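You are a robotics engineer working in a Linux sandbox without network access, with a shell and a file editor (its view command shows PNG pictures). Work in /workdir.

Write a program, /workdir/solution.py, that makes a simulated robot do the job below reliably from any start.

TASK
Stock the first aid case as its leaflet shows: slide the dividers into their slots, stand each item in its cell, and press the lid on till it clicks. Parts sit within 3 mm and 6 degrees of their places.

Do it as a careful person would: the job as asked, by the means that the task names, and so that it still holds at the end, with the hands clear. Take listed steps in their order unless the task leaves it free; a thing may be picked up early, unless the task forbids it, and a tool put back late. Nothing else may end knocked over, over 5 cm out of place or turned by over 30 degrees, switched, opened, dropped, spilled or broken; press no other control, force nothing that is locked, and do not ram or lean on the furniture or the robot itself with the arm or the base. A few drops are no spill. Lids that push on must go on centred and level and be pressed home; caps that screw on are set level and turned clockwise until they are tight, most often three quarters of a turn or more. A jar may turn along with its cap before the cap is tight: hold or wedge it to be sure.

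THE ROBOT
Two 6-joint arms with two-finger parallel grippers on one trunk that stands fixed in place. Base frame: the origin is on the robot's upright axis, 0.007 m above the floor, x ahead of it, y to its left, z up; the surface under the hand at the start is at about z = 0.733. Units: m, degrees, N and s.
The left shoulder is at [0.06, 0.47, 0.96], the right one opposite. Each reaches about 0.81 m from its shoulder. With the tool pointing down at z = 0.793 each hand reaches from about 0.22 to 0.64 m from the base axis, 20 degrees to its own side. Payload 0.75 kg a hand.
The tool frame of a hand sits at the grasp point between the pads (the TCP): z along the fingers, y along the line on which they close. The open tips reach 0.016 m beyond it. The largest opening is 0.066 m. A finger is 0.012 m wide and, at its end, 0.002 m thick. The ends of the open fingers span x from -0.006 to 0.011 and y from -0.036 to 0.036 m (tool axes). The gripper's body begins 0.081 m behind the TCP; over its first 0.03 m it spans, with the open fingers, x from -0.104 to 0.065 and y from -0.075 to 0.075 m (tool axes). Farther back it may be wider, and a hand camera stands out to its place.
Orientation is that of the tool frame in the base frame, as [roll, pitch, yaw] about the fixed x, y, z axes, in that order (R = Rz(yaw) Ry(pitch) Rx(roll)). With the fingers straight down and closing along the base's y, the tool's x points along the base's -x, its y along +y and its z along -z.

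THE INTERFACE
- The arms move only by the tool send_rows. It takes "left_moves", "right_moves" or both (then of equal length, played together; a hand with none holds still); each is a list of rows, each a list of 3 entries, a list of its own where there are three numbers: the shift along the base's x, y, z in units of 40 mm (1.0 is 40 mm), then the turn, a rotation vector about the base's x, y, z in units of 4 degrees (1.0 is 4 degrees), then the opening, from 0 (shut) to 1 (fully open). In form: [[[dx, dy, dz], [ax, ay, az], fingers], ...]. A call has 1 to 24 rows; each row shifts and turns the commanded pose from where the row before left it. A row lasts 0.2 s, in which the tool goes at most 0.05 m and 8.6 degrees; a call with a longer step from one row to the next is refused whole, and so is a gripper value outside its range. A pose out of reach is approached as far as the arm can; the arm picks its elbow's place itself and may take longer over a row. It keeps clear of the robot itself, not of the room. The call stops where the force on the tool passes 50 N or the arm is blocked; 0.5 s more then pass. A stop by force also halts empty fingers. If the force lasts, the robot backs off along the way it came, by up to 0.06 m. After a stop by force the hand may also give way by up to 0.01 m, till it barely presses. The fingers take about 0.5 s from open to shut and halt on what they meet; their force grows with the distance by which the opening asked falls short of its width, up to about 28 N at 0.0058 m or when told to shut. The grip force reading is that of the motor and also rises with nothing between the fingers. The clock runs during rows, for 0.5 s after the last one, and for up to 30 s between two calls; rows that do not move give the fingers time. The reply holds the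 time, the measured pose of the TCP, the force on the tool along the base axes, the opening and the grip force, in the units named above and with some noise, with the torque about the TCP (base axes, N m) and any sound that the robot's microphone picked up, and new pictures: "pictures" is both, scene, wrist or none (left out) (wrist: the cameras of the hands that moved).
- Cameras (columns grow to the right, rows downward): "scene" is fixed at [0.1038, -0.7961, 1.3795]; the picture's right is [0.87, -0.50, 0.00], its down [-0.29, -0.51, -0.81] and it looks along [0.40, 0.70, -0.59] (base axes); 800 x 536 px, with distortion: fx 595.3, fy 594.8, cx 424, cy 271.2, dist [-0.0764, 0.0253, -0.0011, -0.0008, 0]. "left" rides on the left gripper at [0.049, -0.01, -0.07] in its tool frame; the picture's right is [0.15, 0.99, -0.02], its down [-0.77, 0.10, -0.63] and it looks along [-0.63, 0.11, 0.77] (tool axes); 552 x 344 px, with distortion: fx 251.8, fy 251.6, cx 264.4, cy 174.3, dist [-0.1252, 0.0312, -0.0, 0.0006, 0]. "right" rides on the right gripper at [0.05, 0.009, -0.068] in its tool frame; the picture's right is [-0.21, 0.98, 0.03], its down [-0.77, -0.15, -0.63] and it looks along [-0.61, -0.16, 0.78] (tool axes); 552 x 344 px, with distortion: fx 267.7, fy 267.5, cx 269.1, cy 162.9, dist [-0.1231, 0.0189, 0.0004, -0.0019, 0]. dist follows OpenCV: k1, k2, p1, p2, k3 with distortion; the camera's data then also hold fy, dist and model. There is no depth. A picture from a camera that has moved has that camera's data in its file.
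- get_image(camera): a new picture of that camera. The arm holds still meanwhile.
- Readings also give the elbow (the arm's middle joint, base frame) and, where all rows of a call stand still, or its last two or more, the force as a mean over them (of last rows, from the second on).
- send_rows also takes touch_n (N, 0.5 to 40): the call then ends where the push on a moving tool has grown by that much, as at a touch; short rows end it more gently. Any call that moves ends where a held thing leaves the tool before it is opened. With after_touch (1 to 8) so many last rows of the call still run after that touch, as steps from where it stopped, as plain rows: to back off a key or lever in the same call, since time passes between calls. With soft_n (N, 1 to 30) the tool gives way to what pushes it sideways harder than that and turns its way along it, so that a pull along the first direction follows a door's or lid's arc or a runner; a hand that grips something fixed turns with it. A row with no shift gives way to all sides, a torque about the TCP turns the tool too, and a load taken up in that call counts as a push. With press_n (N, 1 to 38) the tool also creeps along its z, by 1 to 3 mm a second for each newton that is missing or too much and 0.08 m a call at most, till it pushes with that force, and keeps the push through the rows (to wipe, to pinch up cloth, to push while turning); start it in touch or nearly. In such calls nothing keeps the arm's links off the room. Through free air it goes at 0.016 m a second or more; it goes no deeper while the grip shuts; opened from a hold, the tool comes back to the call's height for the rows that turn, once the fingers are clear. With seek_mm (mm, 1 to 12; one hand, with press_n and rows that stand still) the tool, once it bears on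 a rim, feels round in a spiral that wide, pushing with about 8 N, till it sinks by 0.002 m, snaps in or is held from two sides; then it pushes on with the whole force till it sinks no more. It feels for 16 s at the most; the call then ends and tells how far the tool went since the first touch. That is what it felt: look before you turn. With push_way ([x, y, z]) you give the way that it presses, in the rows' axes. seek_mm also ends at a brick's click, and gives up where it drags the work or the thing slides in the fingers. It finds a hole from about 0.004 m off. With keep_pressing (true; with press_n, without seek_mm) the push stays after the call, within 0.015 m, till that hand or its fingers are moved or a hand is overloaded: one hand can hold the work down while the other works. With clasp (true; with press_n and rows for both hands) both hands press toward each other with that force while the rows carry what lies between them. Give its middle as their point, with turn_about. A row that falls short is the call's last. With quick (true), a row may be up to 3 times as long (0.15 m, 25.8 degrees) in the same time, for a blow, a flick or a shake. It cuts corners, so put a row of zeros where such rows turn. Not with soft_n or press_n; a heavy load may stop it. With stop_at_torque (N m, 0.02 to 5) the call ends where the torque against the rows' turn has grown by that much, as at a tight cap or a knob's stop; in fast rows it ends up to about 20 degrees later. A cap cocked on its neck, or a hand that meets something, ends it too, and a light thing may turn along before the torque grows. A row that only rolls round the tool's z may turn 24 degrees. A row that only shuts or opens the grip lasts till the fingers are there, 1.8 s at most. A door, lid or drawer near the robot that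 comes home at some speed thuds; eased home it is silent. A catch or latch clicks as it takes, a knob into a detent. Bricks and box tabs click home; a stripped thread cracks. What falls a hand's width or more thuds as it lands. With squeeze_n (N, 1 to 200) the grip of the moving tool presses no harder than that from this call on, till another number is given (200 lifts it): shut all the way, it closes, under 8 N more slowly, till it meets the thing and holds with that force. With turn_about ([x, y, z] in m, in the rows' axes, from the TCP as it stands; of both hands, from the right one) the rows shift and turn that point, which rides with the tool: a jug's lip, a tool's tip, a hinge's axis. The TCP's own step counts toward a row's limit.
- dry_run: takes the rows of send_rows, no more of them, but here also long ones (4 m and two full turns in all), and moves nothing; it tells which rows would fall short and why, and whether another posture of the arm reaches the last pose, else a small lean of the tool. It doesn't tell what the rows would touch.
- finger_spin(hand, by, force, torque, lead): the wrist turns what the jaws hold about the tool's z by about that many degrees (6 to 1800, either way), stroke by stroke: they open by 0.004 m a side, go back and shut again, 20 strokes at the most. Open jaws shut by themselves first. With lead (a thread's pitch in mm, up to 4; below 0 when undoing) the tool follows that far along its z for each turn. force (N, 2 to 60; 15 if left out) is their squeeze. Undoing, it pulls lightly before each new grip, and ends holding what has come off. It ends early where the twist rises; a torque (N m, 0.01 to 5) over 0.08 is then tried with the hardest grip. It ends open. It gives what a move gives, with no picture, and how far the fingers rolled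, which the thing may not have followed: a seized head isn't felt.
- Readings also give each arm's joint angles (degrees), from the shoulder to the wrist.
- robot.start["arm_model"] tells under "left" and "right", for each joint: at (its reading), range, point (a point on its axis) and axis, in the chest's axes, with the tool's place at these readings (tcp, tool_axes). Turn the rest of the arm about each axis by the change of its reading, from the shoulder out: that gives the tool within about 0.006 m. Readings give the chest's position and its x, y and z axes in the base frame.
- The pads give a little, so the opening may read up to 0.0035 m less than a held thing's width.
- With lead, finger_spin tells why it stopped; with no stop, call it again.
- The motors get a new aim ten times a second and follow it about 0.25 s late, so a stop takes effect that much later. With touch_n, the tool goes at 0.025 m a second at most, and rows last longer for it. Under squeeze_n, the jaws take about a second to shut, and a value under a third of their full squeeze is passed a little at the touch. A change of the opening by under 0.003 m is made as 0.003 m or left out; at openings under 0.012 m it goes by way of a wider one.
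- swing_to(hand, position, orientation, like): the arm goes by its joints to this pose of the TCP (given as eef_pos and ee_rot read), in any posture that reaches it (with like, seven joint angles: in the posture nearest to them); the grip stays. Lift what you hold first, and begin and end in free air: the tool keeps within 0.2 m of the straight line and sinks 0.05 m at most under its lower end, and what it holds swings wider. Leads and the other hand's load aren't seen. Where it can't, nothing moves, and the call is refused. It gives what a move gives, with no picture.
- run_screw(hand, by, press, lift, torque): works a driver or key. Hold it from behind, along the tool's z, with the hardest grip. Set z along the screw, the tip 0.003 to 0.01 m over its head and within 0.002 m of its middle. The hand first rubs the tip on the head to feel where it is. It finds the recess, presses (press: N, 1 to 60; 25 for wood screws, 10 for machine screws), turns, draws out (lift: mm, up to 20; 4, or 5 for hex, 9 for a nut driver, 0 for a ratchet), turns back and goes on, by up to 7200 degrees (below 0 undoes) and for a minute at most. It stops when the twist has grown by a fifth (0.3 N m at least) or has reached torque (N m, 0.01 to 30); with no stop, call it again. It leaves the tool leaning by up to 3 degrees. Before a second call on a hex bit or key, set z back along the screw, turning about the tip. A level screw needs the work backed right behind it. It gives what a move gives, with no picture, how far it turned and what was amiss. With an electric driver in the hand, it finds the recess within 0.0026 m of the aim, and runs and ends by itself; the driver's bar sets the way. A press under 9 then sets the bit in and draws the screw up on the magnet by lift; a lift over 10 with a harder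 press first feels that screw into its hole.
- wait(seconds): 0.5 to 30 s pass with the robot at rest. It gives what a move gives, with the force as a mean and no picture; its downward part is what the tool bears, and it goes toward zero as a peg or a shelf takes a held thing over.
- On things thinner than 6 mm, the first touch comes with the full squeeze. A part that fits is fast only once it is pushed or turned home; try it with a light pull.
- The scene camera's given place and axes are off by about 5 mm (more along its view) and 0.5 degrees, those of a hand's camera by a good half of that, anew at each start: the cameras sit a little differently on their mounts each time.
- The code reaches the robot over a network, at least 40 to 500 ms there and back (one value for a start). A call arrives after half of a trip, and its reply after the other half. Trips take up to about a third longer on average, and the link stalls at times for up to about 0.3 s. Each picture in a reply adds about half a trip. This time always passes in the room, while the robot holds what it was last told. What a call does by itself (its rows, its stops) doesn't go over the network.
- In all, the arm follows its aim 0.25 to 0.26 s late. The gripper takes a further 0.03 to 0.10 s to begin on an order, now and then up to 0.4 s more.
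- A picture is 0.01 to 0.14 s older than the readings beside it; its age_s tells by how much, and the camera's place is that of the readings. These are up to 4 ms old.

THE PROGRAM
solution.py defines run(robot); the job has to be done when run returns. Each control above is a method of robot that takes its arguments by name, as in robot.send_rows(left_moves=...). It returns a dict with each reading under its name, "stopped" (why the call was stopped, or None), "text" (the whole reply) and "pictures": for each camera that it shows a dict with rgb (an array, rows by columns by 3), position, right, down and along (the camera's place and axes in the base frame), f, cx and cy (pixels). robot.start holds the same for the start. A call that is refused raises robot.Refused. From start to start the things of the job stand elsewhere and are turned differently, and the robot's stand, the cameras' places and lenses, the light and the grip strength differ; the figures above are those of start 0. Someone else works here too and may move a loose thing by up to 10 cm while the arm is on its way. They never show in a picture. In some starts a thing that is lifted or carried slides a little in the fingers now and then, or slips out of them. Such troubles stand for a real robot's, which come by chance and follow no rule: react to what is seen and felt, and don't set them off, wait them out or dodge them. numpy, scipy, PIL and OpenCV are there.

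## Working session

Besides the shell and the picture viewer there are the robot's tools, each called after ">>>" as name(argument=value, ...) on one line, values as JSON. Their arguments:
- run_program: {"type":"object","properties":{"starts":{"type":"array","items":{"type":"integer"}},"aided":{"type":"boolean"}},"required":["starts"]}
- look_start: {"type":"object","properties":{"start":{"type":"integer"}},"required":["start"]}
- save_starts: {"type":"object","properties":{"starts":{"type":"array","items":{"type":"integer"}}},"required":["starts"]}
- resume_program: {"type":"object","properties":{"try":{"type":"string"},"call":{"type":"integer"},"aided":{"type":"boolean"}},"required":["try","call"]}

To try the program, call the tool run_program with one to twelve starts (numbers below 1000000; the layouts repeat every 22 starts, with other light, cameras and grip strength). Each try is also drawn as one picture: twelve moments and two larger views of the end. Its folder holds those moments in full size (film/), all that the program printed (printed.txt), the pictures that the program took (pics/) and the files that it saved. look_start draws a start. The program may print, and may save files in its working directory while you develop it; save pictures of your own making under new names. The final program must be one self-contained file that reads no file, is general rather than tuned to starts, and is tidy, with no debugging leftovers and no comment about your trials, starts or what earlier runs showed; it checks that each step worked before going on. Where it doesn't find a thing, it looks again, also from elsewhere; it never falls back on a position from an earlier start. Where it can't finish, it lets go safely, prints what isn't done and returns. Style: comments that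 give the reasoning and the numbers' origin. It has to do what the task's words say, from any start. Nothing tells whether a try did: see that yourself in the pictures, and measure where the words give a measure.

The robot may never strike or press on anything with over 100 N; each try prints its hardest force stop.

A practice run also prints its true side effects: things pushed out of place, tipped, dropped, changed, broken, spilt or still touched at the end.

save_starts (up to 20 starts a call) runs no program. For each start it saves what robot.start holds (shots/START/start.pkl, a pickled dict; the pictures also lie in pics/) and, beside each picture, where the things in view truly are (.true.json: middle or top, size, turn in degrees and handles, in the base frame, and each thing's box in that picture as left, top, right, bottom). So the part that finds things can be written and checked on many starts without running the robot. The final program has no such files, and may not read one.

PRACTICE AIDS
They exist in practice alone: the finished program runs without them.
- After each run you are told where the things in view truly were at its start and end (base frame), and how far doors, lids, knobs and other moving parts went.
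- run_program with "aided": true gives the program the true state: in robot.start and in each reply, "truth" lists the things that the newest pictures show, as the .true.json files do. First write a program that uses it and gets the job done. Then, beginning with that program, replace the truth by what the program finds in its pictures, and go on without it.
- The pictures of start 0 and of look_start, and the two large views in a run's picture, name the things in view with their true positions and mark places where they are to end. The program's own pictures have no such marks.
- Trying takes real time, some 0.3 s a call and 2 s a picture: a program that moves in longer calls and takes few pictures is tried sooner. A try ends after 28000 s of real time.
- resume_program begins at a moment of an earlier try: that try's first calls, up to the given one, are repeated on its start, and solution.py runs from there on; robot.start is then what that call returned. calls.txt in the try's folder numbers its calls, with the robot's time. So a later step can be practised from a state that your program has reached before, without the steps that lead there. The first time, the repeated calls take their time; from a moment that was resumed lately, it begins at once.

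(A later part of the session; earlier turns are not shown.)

```bash
cd /workdir && ls && cat build.sh && cat lg.sh && wc -l src/* && ls runs | tail -20
```

```text
__pycache__
ana6.py
ana7.py
ana8.py
ana9.py
be2.pkl
be2_a.pkl
bset.py
build.sh
cal
cal0.pkl
cal10.pkl
cal16.pkl
cam.py
col.pkl
data.py
dev.py
dev_v3.py
dev_view.py
e059.txt
e1.py
e2.py
e3.py
e4.py
e5
e5.py
ed.py
endcheck.py
ev.py
exp1.py
exp2.py
exp_b.py
exp_cal.py
exp_firm.py
exp_pinch.py
exp_survey.py
final_v2.py
final_v3.py
fing.py
fitcase.py
fitfinger.py
force.txt
fr.py
glare.pkl
hold2.pkl
jolt2.pkl
jt.py
kin.py
lg.sh
m.jpg
method.txt
mont.py
mounts.pkl
old_chain.py
oval2.pkl
pics
place.pkl
plot.py
probe.py
rel.py
replay.py
resume.txt
runs
shots
sm.py
solution.py
src
src_v2
src_v3
src_v4
src_v5
start0
stop_at.txt
t.py
t_adj.py
t_after.py
t_b2.py
t_b3.py
t_b4.py
t_b5.py
t_band.py
t_be1.py
t_be2.py
t_be3.py
t_bend.py
t_best.py
t_bset.py
t_budget.py
t_case.py
t_col.py
t_col2.py
t_div.py
t_dt2.py
t_dt3.py
t_dtilt.py
t_dv.py
t_face.py
t_feel.py
t_fing.py
t_gap.py
t_glare.py
t_grip.py
t_hand.py
t_hand2.py
t_hand3.py
t_hold.py
t_hold1.py
t_hold2.py
t_hold3.py
t_hold4.py
t_items.py
t_jolt.py
t_jolt2.py
t_k.py
t_l.py
t_leaf.py
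t_leaf2.py
t_leaf3.py
t_leaf4.py
t_lever.py
t_lid.py
t_lid2.py
t_lid3.py
t_lid4.py
t_lidshift.py
t_map.py
t_map2.py
t_one.py
t_order.py
t_oval.py
t_oval2.py
t_oval3.py
t_oval4.py
t_place.py
t_plan.py
t_plan2.py
t_press.py
t_raised.py
t_roll.py
t_roll2.py
t_roll3.py
t_round.py
t_round2.py
t_shape.py
t_shape2.py
t_short.py
t_snap.py
t_state.py
t_station.py
t_still.py
t_tray.py
t_tray2.py
t_tray3.py
t_wide.py
t_z.py
tail_dev.py
tidy.py
tk.py
tq.py
tr.py
v
#!/bin/sh
# build.sh dev | final
cd /workdir
if [ "$1" = final ]; then cat src/*.py | grep -v '#DEV$' > solution.py; else cat src/*.py tail_dev.py $2 > solution.py; fi
python3 -m py_compile solution.py && wc -l solution.py
#!/bin/sh
# lg.sh FOLDER from to
awk -v a=$2 -v b=$3 '$1>=a && $1<=b' /workdir/runs/$1/log.txt | grep -v "TEXT stops so far" | tr -s ' ' | cut -c1-${4:-130}
   244 src/10_geom.py
   187 src/15_models.py
   329 src/20_vision.py
   328 src/30_arm.py
    85 src/40_case.py
    45 src/42_leaflet.py
   197 src/45_plan.py
   258 src/50_bench.py
   531 src/60_job.py
  2204 total
061_start313
061_start314
061_start315
061_start316
061_start323
062_start327
062_start328
062_start329
062_start330
062_start331
062_start332
062_start333
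063_start333
064_start333
065_start334
065_start335
065_start336
065_start337
065_start338
065_start339
```

```bash
cd /workdir && ./lg.sh 065_start337 488 530 220; echo ------; ./lg.sh 065_start339 444 480 220
```

```text
488 fit case (371.5 29.6 737.8 y4.8 t1.0) s0.81 c0.93 n293
488 surprise 1.4
488 fit after (98.6 -34.1 5.9 y146.7 t1.2) s0.78 c0.97 n41
488 SEAT elastic bandage [-0.9 0.8 -0.6 0.4 1.1 -3.3] s0.78 c0.97
488 truth elastic bandage [ 99.3 -34.8 33. ] tilt None yaw -5 mine [ 99.1 -34.3 32.9] tilt 1.2 yaw -33.3
488 fit after (-87.4 34.1 6.6 y-0.2 t0.4) s0.84 c0.78 n113
488 SEAT exam glove box [ 0.1 -0.8 0.6 -0.4 0. -0.2] s0.84 c0.78
488 truth exam glove box [-87.2 35.7 37. ] tilt 0 yaw -1 mine [-87.4 34.3 37.6] tilt 0.4 yaw -0.2
488 fit after (-25.3 35.4 6.4 y-14.9 t1.2) s0.64 c0.92 n113
488 SEAT iodine bottle [-0.6 -0.4 0.4 1.2 -0.4 0.1] s0.64 c0.92
488 truth iodine bottle [-25. 35.3 41. ] tilt 0 yaw 44 mine [-25.6 34.7 41.3] tilt 1.2 yaw -14.9
488 fit after (24.7 36.3 5.9 y-29.9 t0.5) s0.81 c0.88 n88
488 SEAT cotton ball jar [-0.1 1. -0.1 0.3 0.3 0.1] s0.81 c0.88
488 truth case divider [ 0.1 35.1 28. ] tilt 0 yaw 0 mine [24.9 36.1 33.8] tilt 0.5 yaw -29.9
488 fit after (73.6 35.0 6.0 y-29.7 t0.7) s0.71 c0.89 n86
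488 SEAT cold spray can [-1.1 -0.4 -0. 0.5 0.4 0.3] s0.71 c0.89
488 truth case divider [50.2 34.8 28. ] tilt 0 yaw 0 mine [73.9 34.7 42.1] tilt 0.7 yaw -29.7
488 fit after (113.5 34.4 6.1 y-1.1 t0.3) s0.72 c0.88 n14
488 SEAT alcohol wipe box [ 0.9 -0.8 0.1 0.2 -0.2 -1.1] s0.72 c0.88
488 truth case divider [100.5 35.4 28. ] tilt 0 yaw 0 mine [113.4 34.3 36.1] tilt 0.3 yaw -1.1
488 fit after (-101.0 -35.3 6.1 y-15.2 t1.0) s0.69 c0.87 n92
488 SEAT eye wash bottle [-0.5 -0.4 0.1 0.4 0.9 -0.2] s0.69 c0.87
488 truth eye wash bottle [-100.4 -34.4 40. ] tilt 0 yaw 18 mine [-100.5 -35.5 40. ] tilt 1.0 yaw -15.2
488 fit after (-50.5 -34.9 5.8 y179.3 t0.3) s0.75 c0.93 n76
488 SEAT burn gel jar [-0.5 0.1 -0.2 0.2 -0.2 -0.7] s0.75 c0.93
488 truth burn gel jar [-51.1 -33.7 34. ] tilt 0 yaw 39 mine [-50.5 -35. 33.6] tilt 0.3 yaw -0.7
488 fit after (-13.1 -34.7 5.9 y-0.3 t0.3) s0.88 c0.92 n81
488 SEAT bandage strip box [-0.7 0.3 -0.1 0.2 -0.2 -0.3] s0.88 c0.92
488 truth bandage strip box [-13. -34. 39.] tilt 0 yaw 0 mine [-13.2 -34.8 38.9] tilt 0.3 yaw -0.3
488 fit after (36.9 -34.8 5.7 y0.7 t0.7) s0.89 c0.67 n74
488 SEAT gauze pad box [-0.7 -0. -0.3 0.7 -0.3 0.7] s0.89 c0.67
488 truth gauze pad box [ 37.1 -35.4 35. ] tilt 0 yaw 0 mine [ 36.8 -35.1 34.7] tilt 0.7 yaw 0.7
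489 fit case (372.0 30.9 738.5 y4.9 t0.2) s0.77 c0.88 n296
489 surprise 0.6
489 fit after (98.9 -34.0 5.7 y146.8 t1.0) s0.81 c0.98 n73
489 SEAT elastic bandage [-0.6 0.9 -0.8 0.3 1. -3.2] s0.81 c0.98
489 truth elastic bandage [ 99.3 -34.8 33. ] tilt None yaw -5 mine [ 99.4 -34.2 32.7] tilt 1.0 yaw -33.2
489 fit after (-87.7 34.6 5.9 y-0.1 t0.5) s0.92 c0.78 n129
489 SEAT exam glove box [-0. -0.7 -0.1 0.4 0.3 -0.1] s0.92 c0.78
489 truth exam glove box [-87.2 35.7 37. ] tilt 0 yaw -1 mine [-87.5 34.4 36.9] tilt 0.5 yaw -0.1
489 fit after (-25.5 35.1 6.0 y-15.1 t1.0) s0.65 c0.90 n254
489 SEAT iodine bottle [-0.4 -0.6 0. 1. 0.2 -0.1] s0.65 c0.90
489 truth iodine bottle [-25. 35.3 41. ] tilt 0 yaw 44 mine [-25.4 34.5 41. ] tilt 1.0 yaw -15.1
489 fit after (24.9 36.8 5.5 y-29.4 t1.0) s0.81 c0.92 n155
489 SEAT cotton ball jar [ 0.1 1.3 -0.5 0.9 0.4 0.6] s0.81 c0.92
489 truth case divider [ 0.1 35.1 28. ] tilt 0 yaw 0 mine [25.1 36.4 33.4] tilt 1.0 yaw -29.4
489 fit after (74.5 34.9 5.0 y-29.7 t0.7) s0.77 c0.85 n177
489 SEAT cold spray can [-0.2 -0.6 -1. 0.6 0.4 0.3] s0.77 c0.85
489 truth case divider [50.2 34.8 28. ] tilt 0 yaw 0 mine [74.8 34.5 41.1] tilt 0.7 yaw -29.7
489 fit after (113.6 34.2 6.2 y-1.1 t0.5) s0.86 c0.83 n57
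489 SEAT alcohol wipe box [ 0.8 -0.8 0.2 -0.1 -0.5 -1.1] s0.86 c0.83
489 truth case divider [100.5 35.4 28. ] tilt 0 yaw 0 mine [113.3 34.3 36.2] tilt 0.5 yaw -1.1
489 fit after (-101.1 -35.3 5.9 y-15.2 t1.1) s0.70 c0.84 n125
489 SEAT eye wash bottle [-0.5 -0.5 -0.1 0.4 1. -0.2] s0.70 c0.84
489 truth eye wash bottle [-100.4 -34.4 40. ] tilt 0 yaw 18 mine [-100.5 -35.6 39.9] tilt 1.1 yaw -15.2
489 fit after (-50.6 -34.9 5.5 y179.2 t0.2) s0.78 c0.93 n145
489 SEAT burn gel jar [-0.6 0.1 -0.5 0.2 0.1 -0.8] s0.78 c0.93
489 truth burn gel jar [-51.1 -33.7 34. ] tilt 0 yaw 39 mine [-50.6 -35. 33.3] tilt 0.2 yaw -0.8
489 fit after (-13.3 -34.8 5.6 y0.1 t0.2) s0.86 c0.91 n157
489 SEAT bandage strip box [-0.8 0.2 -0.4 0.2 0. 0.1] s0.86 c0.91
489 truth bandage strip box [-13. -34. 39.] tilt 0 yaw 0 mine [-13.3 -34.9 38.6] tilt 0.2 yaw 0.1
489 fit after (36.9 -35.3 5.7 y0.5 t0.3) s0.90 c0.69 n161
489 SEAT gauze pad box [-0.7 -0.3 -0.3 0.2 -0.2 0.5] s0.90 c0.69
489 truth gauze pad box [ 37.1 -35.4 35. ] tilt 0 yaw 0 mine [ 36.8 -35.4 34.7] tilt 0.3 yaw 0.5
489 take lid right (551.7 -203.2 741.4 y-82.4 t0.0) cost 2.6 tip [-5.1 0. 69.1] axis [-42.3 0. -90.6]
492 fit before (552.4 -200.6 743.4 y97.9 t0.6) s0.81 c1.00 n195
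492 shift [ 0.6 2.6 2. 0.5 -0.1 0.3]
494 fit before (552.2 -201.8 742.5 y97.8 t0.6) s0.87 c1.00 n132
494 shift [-0.2 -1.2 -0.9 -0. 0. -0.1]
495 feel [ 0.4 1.2 -1.8 -0.2 -0.2 0.2]
497 gap 15.5 33.0
499 draw in [19.4 47.6 58.8 25.2 71.4 94.8] [16.4 5.4 -4.2] 0.518
500 STOPPED stopped in row 9 (right hand): the held thing left the tool; the commanded pose is now the measured one
500 TEXT heard: thud
500 SHORT [19.4 40.4 64.3 25. 72.2 95. ] 
500 draw in [19.4 40.4 64.3 25. 72.2 95. ] [-2.5 -2. -1.2] 0.493
503 MISHAP the lid has slipped from the fingers
503 CHECKPOINT 1 cpu 108
503 SEARCH ['lid'] [367.3 -27.1 934.5]
506 fit lid (428.2 -37.5 741.3 y162.5 t0.0) s0.35 c0.82 n568
506 fit lid (415.5 -27.8 740.7 y173.9 t0.0) s0.34 c0.81 n564
506 fit lid (421.3 -6.4 742.9 y6.0 t0.0) s0.36 c0.78 n484
506 fit lid (395.2 -37.7 742.1 y24.3 t0.0) s0.31 c0.81 n600
506 fit lid (418.5 12.7 742.2 y34.4 t0.0) s0.26 c0.80 n619
506 fit lid (415.3 -23.5 740.4 y-176.7 t4.2) s0.36 c0.81 n643
506 fit lid (378.6 -72.3 742.9 y6.9 t0.0) s0.22 c0.82 n528
506 fit lid (422.3 -8.1 741.5 y3.2 t7.5) s0.37 c0.78 n610
506 fit lid (418.8 -47.9 742.4 y154.1 t0.0) s0.34 c0.82 n559
506 fit lid (424.1 -38.0 740.9 y165.5 t0.3) s0.33 c0.83 n554
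506 fit lid (375.9 -39.1 756.5 y8.5 t4.1) s0.36 c0.78 n694
506 fit lid (414.2 -28.6 761.9 y169.6 t4.2) s0.34 c0.77 n548
506 fit lid (381.0 -48.8 742.3 y5.0 t0.0) s0.34 c0.81 n573
506 fit lid (405.4 -44.1 775.8 y8.1 t7.4) s0.34 c0.79 n646
506 fit lid (393.3 -39.1 740.5 y24.5 t0.8) s0.31 c0.80 n566
506 fit lid (410.7 10.9 778.1 y91.2 t9.7) s0.32 c0.75 n611
506 fit lid (408.9 -12.2 742.0 y15.1 t0.0) s0.31 c0.80 n556
506 fit lid (358.6 -28.5 773.1 y6.6 t8.4) s0.30 c0.76 n654
506 fit lid (420.0 4.5 740.3 y44.0 t0.0) s0.29 c0.81 n532
506 fit lid (418.5 11.0 743.9 y33.2 t5.4) s0.27 c0.76 n621
506 fit lid (428.2 -37.5 741.3 y162.5 t0.0) s0.35 c0.82 n568
506 fit lid (415.5 -27.8 740.7 y173.9 t0.0) s0.34 c0.81 n564
506 fit lid (421.3 -6.4 742.9 y6.0 t0.0) s0.36 c0.78 n484
506 fit lid (395.2 -37.7 742.1 y24.3 t0.0) s0.31 c0.81 n600
506 fit lid (418.5 12.7 742.2 y34.4 t0.0) s0.26 c0.80 n619
506 SEARCH ['lid'] [ 472.7 -213.8 739.4]
509 fit lid (520.8 -216.9 740.9 y98.0 t0.0) s0.70 c1.00 n568
511 fit case (371.7 29.8 738.0 y4.9 t1.0) s0.79 c0.96 n308
511 surprise 1.3
511 fit after (98.6 -34.1 5.8 y146.0 t0.2) s0.74 c0.98 n35
511 SEAT elastic bandage [-1.3 1. -0.7 -0.2 0.1 -4. ] s0.74 c0.98
511 truth elastic bandage [ 99.3 -34.8 33. ] tilt None yaw -5 mine [ 98.7 -34.1 32.8] tilt 0.2 yaw -34.0
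511 fit after (-87.4 34.3 6.0 y-0.4 t0.0) s0.90 c0.78 n113
511 SEAT exam glove box [ 0.1 -0.8 -0. -0. -0. -0.4] s0.90 c0.78
511 truth exam glove box [-87.2 35.7 37. ] tilt 0 yaw -1 mine [-87.4 34.3 37. ] tilt 0.0 yaw -0.4
511 fit after (-25.5 35.4 6.2 y-15.0 t1.3) s0.65 c0.91 n118
511 SEAT iodine bottle [-0.6 -0.5 0.2 1.3 -0.2 0. ] s0.65 c0.91
511 truth iodine bottle [-25. 35.3 41. ] tilt 0 yaw 44 mine [-25.6 34.6 41.2] tilt 1.3 yaw -15.0
511 fit after (24.4 36.2 6.1 y-30.3 t0.4) s0.80 c0.88 n87
511 SEAT cotton ball jar [-0.4 1. 0.1 0.3 0.3 -0.3] s0.80 c0.88
511 truth case divider [ 0.1 35.1 28. ] tilt 0 yaw 0 mine [24.6 36.1 34. ] tilt 0.4 yaw -30.3
511 fit after (73.8 35.0 6.1 y-29.8 t0.5) s0.66 c0.87 n69
511 SEAT cold spray can [-1.1 -0.4 0.1 0.5 0.2 0.2] s0.66 c0.87
511 truth case divider [50.2 34.8 28. ] tilt 0 yaw 0 mine [73.9 34.7 42.2] tilt 0.5 yaw -29.8
511 fit after (112.8 34.5 6.0 y-0.1 t0.1) s0.58 c0.93 n7
511 SEAT alcohol wipe box [ 0.3 -0.6 0. 0.1 0. -0.1] s0.58 c0.93
511 truth case divider [100.5 35.4 28. ] tilt 0 yaw 0 mine [112.8 34.5 36. ] tilt 0.1 yaw -0.1
511 fit after (-101.2 -35.1 6.1 y-14.8 t0.9) s0.63 c0.78 n74
511 SEAT eye wash bottle [-0.8 -0.3 0.1 0.6 0.7 0.2] s0.63 c0.78
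511 truth eye wash bottle [-100.4 -34.4 40. ] tilt 0 yaw 18 mine [-100.8 -35.4 40.1] tilt 0.9 yaw -14.8
511 fit after (-50.6 -34.7 6.0 y179.9 t0.2) s0.78 c0.92 n90
511 SEAT burn gel jar [-0.7 0.3 0. 0.2 -0.1 -0.1] s0.78 c0.92
511 truth burn gel jar [-51.1 -33.7 34. ] tilt 0 yaw 39 mine [-50.7 -34.8 33.9] tilt 0.2 yaw -0.1
511 fit after (-13.2 -34.8 5.9 y0.2 t0.2) s0.88 c0.93 n82
511 SEAT bandage strip box [-0.8 0.3 -0.1 0.1 -0.2 0.2] s0.88 c0.93
511 truth bandage strip box [-13. -34. 39.] tilt 0 yaw 0 mine [-13.3 -34.8 38.9] tilt 0.2 yaw 0.2
511 fit after (36.8 -34.7 5.9 y0.8 t0.7) s0.88 c0.68 n74
511 SEAT gauze pad box [-0.9 0.1 -0.1 0.7 -0.3 0.8] s0.88 c0.68
511 truth gauze pad box [ 37.1 -35.4 35. ] tilt 0 yaw 0 mine [ 36.6 -35. 34.9] tilt 0.7 yaw 0.8
512 fit case (372.2 30.6 738.1 y4.9 t0.4) s0.76 c0.87 n321
512 surprise 0.7
512 fit after (99.2 -34.3 5.6 y145.9 t0.3) s0.78 c0.98 n66
512 SEAT elastic bandage [-0.8 0.9 -0.9 -0.3 -0.1 -4.1] s0.78 c0.98
512 truth elastic bandage [ 99.3 -34.8 33. ] tilt None yaw -5 mine [ 99.2 -34.2 32.6] tilt 0.3 yaw -34.1
512 fit after (-87.6 34.7 5.8 y-0.3 t0.5) s0.90 c0.77 n178
512 SEAT exam glove box [ 0.1 -0.6 -0.2 0.4 0.2 -0.3] s0.90 c0.77
512 truth exam glove box [-87.2 35.7 37. ] tilt 0 yaw -1 mine [-87.4 34.5 36.8] tilt 0.5 yaw -0.3
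512 fit after (-25.4 34.9 5.7 y-15.2 t1.0) s0.66 c0.91 n264
512 SEAT iodine bottle [-0.4 -0.8 -0.3 1. 0.1 -0.2] s0.66 c0.91
512 truth iodine bottle [-25. 35.3 41. ] tilt 0 yaw 44 mine [-25.4 34.3 40.6] tilt 1.0 yaw -15.2
512 fit after (24.9 35.7 5.5 y-29.6 t0.3) s0.81 c0.93 n165
512 SEAT cotton ball jar [ 0. 0.7 -0.5 -0.2 0.2 0.4] s0.81 c0.93
512 truth case divider [ 0.1 35.1 28. ] tilt 0 yaw 0 mine [25. 35.8 33.3] tilt 0.3 yaw -29.6
512 fit after (74.4 35.0 5.0 y-29.7 t0.8) s0.74 c0.83 n154
512 SEAT cold spray can [-0.3 -0.5 -1. 0.6 0.5 0.3] s0.74 c0.83
512 truth case divider [50.2 34.8 28. ] tilt 0 yaw 0 mine [74.7 34.6 41.1] tilt 0.8 yaw -29.7
512 fit after (113.4 34.6 6.1 y-1.1 t0.3) s0.86 c0.82 n50
512 SEAT alcohol wipe box [ 0.7 -0.6 0.1 0.1 -0.3 -1.1] s0.86 c0.82
512 truth case divider [100.5 35.4 28. ] tilt 0 yaw 0 mine [113.2 34.5 36.1] tilt 0.3 yaw -1.1
512 fit after (-101.2 -35.2 5.7 y-14.2 t1.0) s0.65 c0.78 n112
512 SEAT eye wash bottle [-0.7 -0.5 -0.3 0.7 0.8 0.8] s0.65 c0.78
512 truth eye wash bottle [-100.4 -34.4 40. ] tilt 0 yaw 18 mine [-100.7 -35.6 39.7] tilt 1.0 yaw -14.2
512 fit after (-50.6 -34.8 5.5 y179.8 t0.2) s0.78 c0.92 n163
512 SEAT burn gel jar [-0.6 0.2 -0.5 0.2 -0. -0.2] s0.78 c0.92
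512 truth burn gel jar [-51.1 -33.7 34. ] tilt 0 yaw 39 mine [-50.6 -34.9 33.4] tilt 0.2 yaw -0.2
512 fit after (-13.3 -35.0 5.6 y0.2 t0.1) s0.85 c0.92 n158
512 SEAT bandage strip box [-0.8 0.1 -0.4 0. 0.1 0.2] s0.85 c0.92
512 truth bandage strip box [-13. -34. 39.] tilt 0 yaw 0 mine [-13.3 -35. 38.6] tilt 0.1 yaw 0.2
512 fit after (36.7 -35.2 5.7 y0.5 t0.2) s0.90 c0.70 n160
512 SEAT gauze pad box [-0.8 -0.2 -0.3 0.2 -0.1 0.5] s0.90 c0.70
512 truth gauze pad box [ 37.1 -35.4 35. ] tilt 0 yaw 0 mine [ 36.7 -35.3 34.7] tilt 0.2 yaw 0.5
512 take lid right (520.8 -216.9 740.9 y-82.0 t0.0) cost 2.0 tip [ 3.1 2. 68.6] axis [ 25.9 16.8 -95.1]
515 fit before (519.8 -215.7 740.1 y98.3 t0.3) s0.80 c1.00 n168
515 shift [-1. 1.3 -0.8 0.2 0.2 0.2]
517 fit before (520.3 -214.0 742.6 y98.3 t0.4) s0.84 c1.00 n119
517 shift [ 0.6 1.7 2.4 0.2 -0.2 0. ]
518 feel [-0.6 0.3 0.7 0.3 0. -0.1]
520 gap 16.2 32.8
522 draw in [ 35.5 41.7 67.1 -19.3 70.7 127.8] [12.9 9.5 -5.6] 0.489
523 fit held (373.0 -78.0 847.1 y4.7 t6.9) s0.76 c1.00 n98
523 in hand [ 0.9 5.4 0.6 3.6 -0.2 -0.3]
523 fit case (367.1 29.7 741.1 y4.9 t1.4) s0.60 c1.00 n130
523 surprise 4.1
524 fit held (369.4 30.6 833.8 y5.0 t4.0) s0.81 c1.00 n100
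524 in hand [ 0.3 0.2 -0.1 0.1 -0.1 -0. ]
524 fit near (369.8 30.4 738.9 y4.7 t0.2) s0.73 c1.00 n55
524 truth bandage strip box [-13. -34. 39.] tilt 0 yaw 0 mine [ -2.4 -3.7 166.3] tilt 3.8 yaw 0.3
526 feel [-0.3 -0.2 0.8 0.4 0.1 0.3]
527 feel [-0. -0.1 1.4 0.4 0.1 0. ]
528 feel [ 1.6 -0. 0.9 0.2 -0.1 -0. ]
529 settle [-0.7 0.4 0.2 0.1 0.1 0.1]
529 lid [-3.1 -1.7 11.3 3.2 -1.5 0.1] [1.1 2. 1.7]
530 feel [-0.6 -1.3 -1. -0.3 0.2 0.3]
530 lid [ 0.9 0.1 9. 2.7 -1.4 0.3] [ -8.8 -15.3 -2. ]
------
445 fit case (415.9 12.9 745.8 y-14.4 t0.4) s0.71 c0.89 n235
445 surprise 1.0
445 fit after (38.1 -34.8 5.8 y-0.1 t0.2) s0.87 c0.71 n87
445 SEAT gauze pad box [ 0.5 0.3 -0.2 -0.1 -0.2 -0.1] s0.87 c0.71
445 truth gauze pad box [ 38.5 -34.7 35. ] tilt 0 yaw 0 mine [ 38. -34.8 34.8] tilt 0.2 yaw -0.1
446 fit case (415.9 13.1 744.7 y-14.3 t1.0) s0.67 c0.95 n268
446 surprise 2.3
446 fit after (37.8 -34.0 6.0 y0.0 t0.8) s0.89 c0.68 n169
446 SEAT gauze pad box [0.3 0.6 0. 0.8 0. 0. ] s0.89 c0.68
446 truth gauze pad box [ 38.5 -34.7 35. ] tilt 0 yaw 0 mine [ 37.8 -34.5 35. ] tilt 0.8 yaw 0.0
446 CHECKPOINT 1 cpu 108
447 fit case (416.0 13.4 746.0 y-14.3 t0.2) s0.78 c0.94 n311
447 surprise 0.5
447 fit after (98.8 -36.0 5.9 y164.1 t0.3) s0.79 c0.95 n35
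447 SEAT elastic bandage [-1.1 -0.9 -0.6 0. 0.3 -0.9] s0.79 c0.95
447 truth elastic bandage [ 99.4 -35. 34. ] tilt None yaw 14 mine [ 98.9 -36. 32.9] tilt 0.3 yaw -15.9
447 fit after (-87.6 34.3 5.8 y-0.3 t0.2) s0.93 c0.77 n113
447 SEAT exam glove box [-0.1 -0.8 -0.2 0.1 -0.1 -0.3] s0.93 c0.77
447 truth exam glove box [-88. 34.7 37. ] tilt 0 yaw 0 mine [-87.6 34.3 36.8] tilt 0.2 yaw -0.3
447 fit after (-25.6 35.5 6.3 y-15.0 t0.5) s0.58 c0.92 n112
447 SEAT iodine bottle [-0.4 0.2 0.3 0.5 0.3 -0. ] s0.58 c0.92
447 truth iodine bottle [-24.2 35.2 41. ] tilt 0 yaw 16 mine [-25.4 35.3 41.2] tilt 0.5 yaw -15.0
447 fit after (24.6 35.3 5.9 y-15.2 t0.4) s0.80 c0.90 n84
447 SEAT cotton ball jar [-0.5 0.1 -0.1 0.4 -0.1 -0.2] s0.80 c0.90
447 truth case divider [ 0.5 35.2 29. ] tilt 0 yaw 0 mine [24.5 35.2 33.7] tilt 0.4 yaw -15.2
447 fit after (73.8 34.9 5.9 y-29.4 t0.4) s0.66 c0.92 n95
447 SEAT cold spray can [-0.9 -0.3 -0.1 0.2 0.4 0.6] s0.66 c0.92
447 truth case divider [50.2 34.2 29. ] tilt 0 yaw 0 mine [74.1 34.8 42. ] tilt 0.4 yaw -29.4
447 fit after (112.1 34.9 6.3 y0.2 t0.6) s0.85 c0.80 n36
447 SEAT alcohol wipe box [-0.7 -0.2 0.3 0.1 -0.6 0.2] s0.85 c0.80
447 truth case divider [100.7 34.4 29. ] tilt 0 yaw 0 mine [111.8 34.9 36.3] tilt 0.6 yaw 0.2
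447 fit after (-99.8 -36.1 6.1 y-29.6 t0.5) s0.59 c0.93 n129
447 SEAT eye wash bottle [ 0.3 -0.8 0.1 -0.4 0.3 0.4] s0.59 c0.93
447 truth eye wash bottle [-99.5 -35.1 41. ] tilt 0 yaw -50 mine [-99.7 -35.9 40. ] tilt 0.5 yaw -29.6
447 fit after (-50.4 -35.7 5.9 y-29.4 t0.3) s0.80 c0.84 n73
447 SEAT burn gel jar [-0.3 -0.6 -0.1 0.2 0.2 0.6] s0.80 c0.84
447 truth burn gel jar [-50. -35.1 34. ] tilt 0 yaw 33 mine [-50.3 -35.7 33.7] tilt 0.3 yaw -29.4
447 fit after (-12.5 -35.2 6.0 y-0.0 t0.6) s0.84 c0.90 n76
447 SEAT bandage strip box [-0.3 -0.2 -0. 0.2 -0.5 -0. ] s0.84 c0.90
447 truth bandage strip box [-12.9 -35.2 39. ] tilt 0 yaw 0 mine [-12.8 -35.3 39. ] tilt 0.6 yaw -0.0
447 fit after (38.1 -34.6 5.9 y0.3 t0.4) s0.89 c0.69 n69
447 SEAT gauze pad box [ 0.4 0.3 -0.1 0.3 -0.3 0.3] s0.89 c0.69
447 truth gauze pad box [ 38.5 -34.7 35. ] tilt 0 yaw 0 mine [ 37.9 -34.8 34.9] tilt 0.4 yaw 0.3
448 fit case (416.1 13.4 745.2 y-14.5 t0.1) s0.77 c0.91 n334
448 surprise 0.8
448 fit after (98.6 -35.6 5.5 y164.0 t1.8) s0.80 c0.97 n78
448 SEAT elastic bandage [-0.5 -0.5 -1.1 0.1 1.8 -1. ] s0.80 c0.97
448 truth elastic bandage [ 99.4 -35. 34. ] tilt None yaw 14 mine [ 99.5 -35.6 32.4] tilt 1.8 yaw -16.0
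448 fit after (-87.9 34.5 6.2 y-0.2 t0.3) s0.91 c0.75 n196
448 SEAT exam glove box [-0.3 -0.8 0.2 0.3 0.1 -0.2] s0.91 c0.75
448 truth exam glove box [-88. 34.7 37. ] tilt 0 yaw 0 mine [-87.8 34.3 37.2] tilt 0.3 yaw -0.2
448 fit after (-25.1 35.6 6.1 y-15.1 t0.7) s0.63 c0.92 n239
448 SEAT iodine bottle [-0.1 0.1 0.1 0.7 0.1 -0.1] s0.63 c0.92
448 truth iodine bottle [-24.2 35.2 41. ] tilt 0 yaw 16 mine [-25.1 35.2 41.1] tilt 0.7 yaw -15.1
448 fit after (24.9 35.5 5.5 y-15.2 t0.5) s0.85 c0.90 n173
448 SEAT cotton ball jar [-0.2 0.2 -0.5 0.5 -0.2 -0.2] s0.85 c0.90
448 truth case divider [ 0.5 35.2 29. ] tilt 0 yaw 0 mine [24.8 35.3 33.3] tilt 0.5 yaw -15.2
448 fit after (74.4 35.2 5.2 y-29.8 t0.5) s0.68 c0.87 n160
448 SEAT cold spray can [-0.3 -0.1 -0.8 0.2 0.5 0.2] s0.68 c0.87
448 truth case divider [50.2 34.2 29. ] tilt 0 yaw 0 mine [74.7 35. 41.3] tilt 0.5 yaw -29.8
448 fit after (112.1 34.9 6.3 y0.2 t0.6) s0.85 c0.80 n36
448 SEAT alcohol wipe box [-0.7 -0.2 0.3 0.1 -0.6 0.2] s0.85 c0.80
448 truth case divider [100.7 34.4 29. ] tilt 0 yaw 0 mine [111.8 34.9 36.3] tilt 0.6 yaw 0.2
448 fit after (-100.4 -35.6 6.1 y-29.8 t0.8) s0.60 c0.85 n145
448 SEAT eye wash bottle [ 0.1 -0.6 0.1 0.1 0.8 0.2] s0.60 c0.85
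448 truth eye wash bottle [-99.5 -35.1 41. ] tilt 0 yaw -50 mine [-99.9 -35.7 40.1] tilt 0.8 yaw -29.8
448 fit after (-50.0 -35.4 5.5 y-29.7 t0.4) s0.84 c0.75 n154
448 SEAT burn gel jar [-0. -0.5 -0.5 0.4 -0.1 0.3] s0.84 c0.75
448 truth burn gel jar [-50. -35.1 34. ] tilt 0 yaw 33 mine [-50. -35.6 33.3] tilt 0.4 yaw -29.7
448 fit after (-12.6 -35.4 5.5 y0.2 t0.2) s0.84 c0.90 n143
448 SEAT bandage strip box [-0.2 -0.3 -0.5 0.1 -0.2 0.2] s0.84 c0.90
448 truth bandage strip box [-12.9 -35.2 39. ] tilt 0 yaw 0 mine [-12.7 -35.4 38.5] tilt 0.2 yaw 0.2
448 fit after (38.7 -34.7 5.5 y0.3 t0.6) s0.90 c0.70 n146
448 SEAT gauze pad box [ 0.9 0.3 -0.5 0.2 -0.6 0.3] s0.90 c0.70
448 truth gauze pad box [ 38.5 -34.7 35. ] tilt 0 yaw 0 mine [ 38.4 -34.8 34.5] tilt 0.6 yaw 0.3
448 take lid right (517.2 -424.6 745.1 y60.9 t0.0) cost 2.5 tip [-3.1 -2. 68.6] axis [-25.9 -16.8 -95.1]
450 fit before (518.1 -424.4 747.9 y61.0 t0.1) s0.80 c1.00 n187
450 shift [ 0.9 0.1 2.9 -0.1 0.1 0.1]
452 fit before (518.3 -423.9 748.2 y60.7 t0.3) s0.81 c1.00 n143
452 shift [ 0.2 0.5 0.3 -0.2 0. -0.2]
453 feel [-0.2 0.3 0.5 0.1 0.1 0.1]
455 gap 16.1 23.1
456 STOPPED stopped in row 6 (right hand): the held thing left the tool; the commanded pose is now the measured one
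456 SHORT [ 14.5 40.7 73.6 -20.9 69.3 -40.3] 
457 MISHAP the lid has slipped from the fingers
457 CHECKPOINT 1 cpu 110
457 SEARCH ['lid'] [ 522.8 -418.1 878.4]
460 fit lid (521.5 -427.0 747.7 y61.0 t0.0) s0.69 c1.00 n704
462 fit case (415.9 12.9 746.0 y-14.3 t0.4) s0.77 c0.92 n299
462 surprise 0.7
462 fit after (99.4 -35.7 5.9 y162.6 t0.9) s0.78 c0.94 n37
462 SEAT elastic bandage [-1. -0.4 -0.6 -0.4 -0.8 -2.4] s0.78 c0.94
462 truth elastic bandage [ 99.4 -35. 34. ] tilt None yaw 14 mine [ 99. -35.5 32.9] tilt 0.9 yaw -17.4
462 fit after (-87.7 34.4 5.7 y-0.3 t0.2) s0.92 c0.77 n109
462 SEAT exam glove box [-0.2 -0.8 -0.3 0.1 -0.1 -0.3] s0.92 c0.77
462 truth exam glove box [-88. 34.7 37. ] tilt 0 yaw 0 mine [-87.7 34.3 36.7] tilt 0.2 yaw -0.3
462 fit after (-25.1 35.0 6.2 y-15.0 t0.3) s0.62 c0.92 n116
462 SEAT iodine bottle [-0.2 -0.2 0.2 0.1 -0.2 0. ] s0.62 c0.92
462 truth iodine bottle [-24.2 35.2 41. ] tilt 0 yaw 16 mine [-25.2 34.9 41.2] tilt 0.3 yaw -15.0
462 fit after (24.3 36.2 5.9 y-14.9 t1.1) s0.79 c0.90 n84
462 SEAT cotton ball jar [-0.7 0.6 -0.1 1.1 0.1 0.1] s0.79 c0.90
462 truth case divider [ 0.5 35.2 29. ] tilt 0 yaw 0 mine [24.3 35.7 33.8] tilt 1.1 yaw -14.9
462 fit after (74.0 35.0 5.9 y-30.1 t0.3) s0.64 c0.91 n94
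462 SEAT cold spray can [-0.9 -0.1 -0.1 0.1 0.3 -0.1] s0.64 c0.91
462 truth case divider [50.2 34.2 29. ] tilt 0 yaw 0 mine [74.1 35. 42. ] tilt 0.3 yaw -30.1
462 fit after (112.3 34.9 6.1 y-0.0 t0.6) s0.84 c0.80 n31
462 SEAT alcohol wipe box [-0.5 -0.2 0.1 -0. -0.6 -0. ] s0.84 c0.80
462 truth case divider [100.7 34.4 29. ] tilt 0 yaw 0 mine [112. 34.9 36.1] tilt 0.6 yaw -0.0
462 fit after (-100.1 -36.0 6.0 y-29.6 t0.7) s0.62 c0.93 n130
462 SEAT eye wash bottle [ 0.3 -0.7 -0. -0.4 0.6 0.4] s0.62 c0.93
462 truth eye wash bottle [-99.5 -35.1 41. ] tilt 0 yaw -50 mine [-99.7 -35.8 39.9] tilt 0.7 yaw -29.6
462 fit after (-50.5 -35.1 6.1 y-30.2 t0.6) s0.77 c0.84 n75
462 SEAT burn gel jar [-0.5 -0.3 0.1 0.6 0. -0.2] s0.77 c0.84
462 truth burn gel jar [-50. -35.1 34. ] tilt 0 yaw 33 mine [-50.5 -35.4 34. ] tilt 0.6 yaw -30.2
462 fit after (-12.6 -35.2 5.9 y0.3 t0.5) s0.85 c0.90 n79
462 SEAT bandage strip box [-0.4 -0.2 -0.1 0.2 -0.4 0.3] s0.85 c0.90
462 truth bandage strip box [-12.9 -35.2 39. ] tilt 0 yaw 0 mine [-12.9 -35.3 38.9] tilt 0.5 yaw 0.3
462 fit after (38.1 -34.5 5.8 y-0.0 t0.4) s0.89 c0.69 n69
462 SEAT gauze pad box [ 0.5 0.5 -0.2 0.3 -0.2 -0. ] s0.89 c0.69
462 truth gauze pad box [ 38.5 -34.7 35. ] tilt 0 yaw 0 mine [ 38. -34.6 34.8] tilt 0.4 yaw -0.0
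463 fit case (416.5 13.5 745.4 y-14.3 t0.1) s0.79 c0.93 n319
463 surprise 0.5
463 fit after (99.2 -35.3 5.7 y163.7 t0.3) s0.80 c0.97 n77
463 SEAT elastic bandage [-0.6 -0.2 -0.8 0.1 0.3 -1.3] s0.80 c0.97
463 truth elastic bandage [ 99.4 -35. 34. ] tilt None yaw 14 mine [ 99.4 -35.3 32.7] tilt 0.3 yaw -16.3
463 fit after (-87.9 34.6 6.2 y-0.2 t0.4) s0.93 c0.74 n192
463 SEAT exam glove box [-0.4 -0.7 0.2 0.4 0. -0.2] s0.93 c0.74
463 truth exam glove box [-88. 34.7 37. ] tilt 0 yaw 0 mine [-87.9 34.4 37.2] tilt 0.4 yaw -0.2
463 fit after (-24.7 35.2 5.9 y-14.9 t0.5) s0.63 c0.91 n241
463 SEAT iodine bottle [ 0.2 -0.2 -0.1 0.5 -0.2 0.1] s0.63 c0.91
463 truth iodine bottle [-24.2 35.2 41. ] tilt 0 yaw 16 mine [-24.8 34.9 40.9] tilt 0.5 yaw -14.9
463 fit after (24.9 35.8 5.7 y-15.2 t0.8) s0.81 c0.89 n176
463 SEAT cotton ball jar [-0.2 0.3 -0.3 0.8 -0.2 -0.2] s0.81 c0.89
463 truth case divider [ 0.5 35.2 29. ] tilt 0 yaw 0 mine [24.8 35.4 33.5] tilt 0.8 yaw -15.2
463 fit after (74.6 35.6 5.2 y-29.4 t0.6) s0.69 c0.87 n149
463 SEAT cold spray can [-0.2 0.2 -0.8 0.5 0.4 0.6] s0.69 c0.87
463 truth case divider [50.2 34.2 29. ] tilt 0 yaw 0 mine [74.8 35.3 41.3] tilt 0.6 yaw -29.4
463 fit after (112.5 35.0 5.9 y-0.1 t0.6) s0.86 c0.80 n38
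463 SEAT alcohol wipe box [-0.3 -0.1 -0.1 -0. -0.6 -0.1] s0.86 c0.80
463 truth case divider [100.7 34.4 29. ] tilt 0 yaw 0 mine [112.2 35. 35.9] tilt 0.6 yaw -0.1
463 fit after (-100.6 -35.8 6.2 y-29.0 t1.1) s0.60 c0.88 n144
463 SEAT eye wash bottle [ 0.1 -0.6 0.2 -0.2 1.1 1. ] s0.60 c0.88
463 truth eye wash bottle [-99.5 -35.1 41. ] tilt 0 yaw -50 mine [-99.9 -35.7 40.1] tilt 1.1 yaw -29.0
463 fit after (-50.0 -35.5 5.7 y-31.0 t0.3) s0.81 c0.76 n143
463 SEAT burn gel jar [-0.1 -0.5 -0.3 0.2 -0.3 -1. ] s0.81 c0.76
463 truth burn gel jar [-50. -35.1 34. ] tilt 0 yaw 33 mine [-50.1 -35.6 33.5] tilt 0.3 yaw -31.0
463 fit after (-12.3 -35.4 5.5 y0.4 t0.5) s0.82 c0.90 n136
463 SEAT bandage strip box [-0.1 -0.4 -0.5 0.2 -0.5 0.4] s0.82 c0.90
463 truth bandage strip box [-12.9 -35.2 39. ] tilt 0 yaw 0 mine [-12.6 -35.5 38.5] tilt 0.5 yaw 0.4
463 fit after (38.3 -34.4 5.7 y0.2 t0.5) s0.91 c0.70 n147
463 SEAT gauze pad box [ 0.6 0.5 -0.3 0.4 -0.3 0.2] s0.91 c0.70
463 truth gauze pad box [ 38.5 -34.7 35. ] tilt 0 yaw 0 mine [ 38.1 -34.6 34.7] tilt 0.5 yaw 0.2
463 take lid right (521.5 -427.0 747.7 y61.0 t0.0) cost 2.7 tip [ 3.1 2. 68.6] axis [ 25.9 16.8 -95.1]
465 fit before (521.9 -426.7 747.9 y61.0 t0.6) s0.85 c1.00 n143
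465 shift [ 0.3 0.4 0.3 -0.5 0.4 -0. ]
467 fit before (521.7 -426.7 748.5 y60.9 t0.6) s0.89 c1.00 n116
467 shift [-0.2 -0. 0.6 -0. -0.1 -0. ]
468 feel [ 0.5 -0.7 0.4 -0.1 0.2 0.1]
470 gap 16.1 22.7
473 fit held (359.3 -101.9 850.5 y-15.5 t4.8) s0.82 c0.99 n104
473 in hand [ 2.7 1.1 -0.1 0.4 -2. -1.2]
473 fit case (413.2 13.7 747.7 y-13.8 t1.4) s0.59 c1.00 n168
473 surprise 2.6
474 fit held (413.1 12.4 839.1 y-14.2 t3.6) s0.86 c0.99 n104
474 in hand [ 0.2 -0. -0. -0. 0. -0. ]
474 fit near (414.0 14.0 745.7 y-14.1 t0.4) s0.77 c1.00 n56
474 truth bandage strip box [-12.9 -35.2 39. ] tilt 0 yaw 0 mine [ -2.3 -5. 164.9] tilt 3.3 yaw -0.1
476 feel [ 0.7 0.2 0.8 -0. 0.1 0. ]
477 feel [ 0.4 -0.2 0.3 -0. 0.1 -0.1]
478 feel [ 0.4 0.1 1.6 0.1 0.1 -0.1]
478 lid [-2.1 -2.1 12.6 3. -1.5 -0.1] [ 0.6 -0.4 0.8]
479 feel [-1.6 0.6 1.1 -0.2 -0.1 0.3]
479 lid [ 0.4 1.8 11.2 2.9 -1.7 0.3] [ -9.3 -14.6 -3.2]
480 feel [ 1.4 -0.8 1.8 -0.1 -0.1 -0.1]
480 lid [ 3.2 1. 0.8 -0. -0.1 -0.1] [-10.7 -17.1 -4.9]
```

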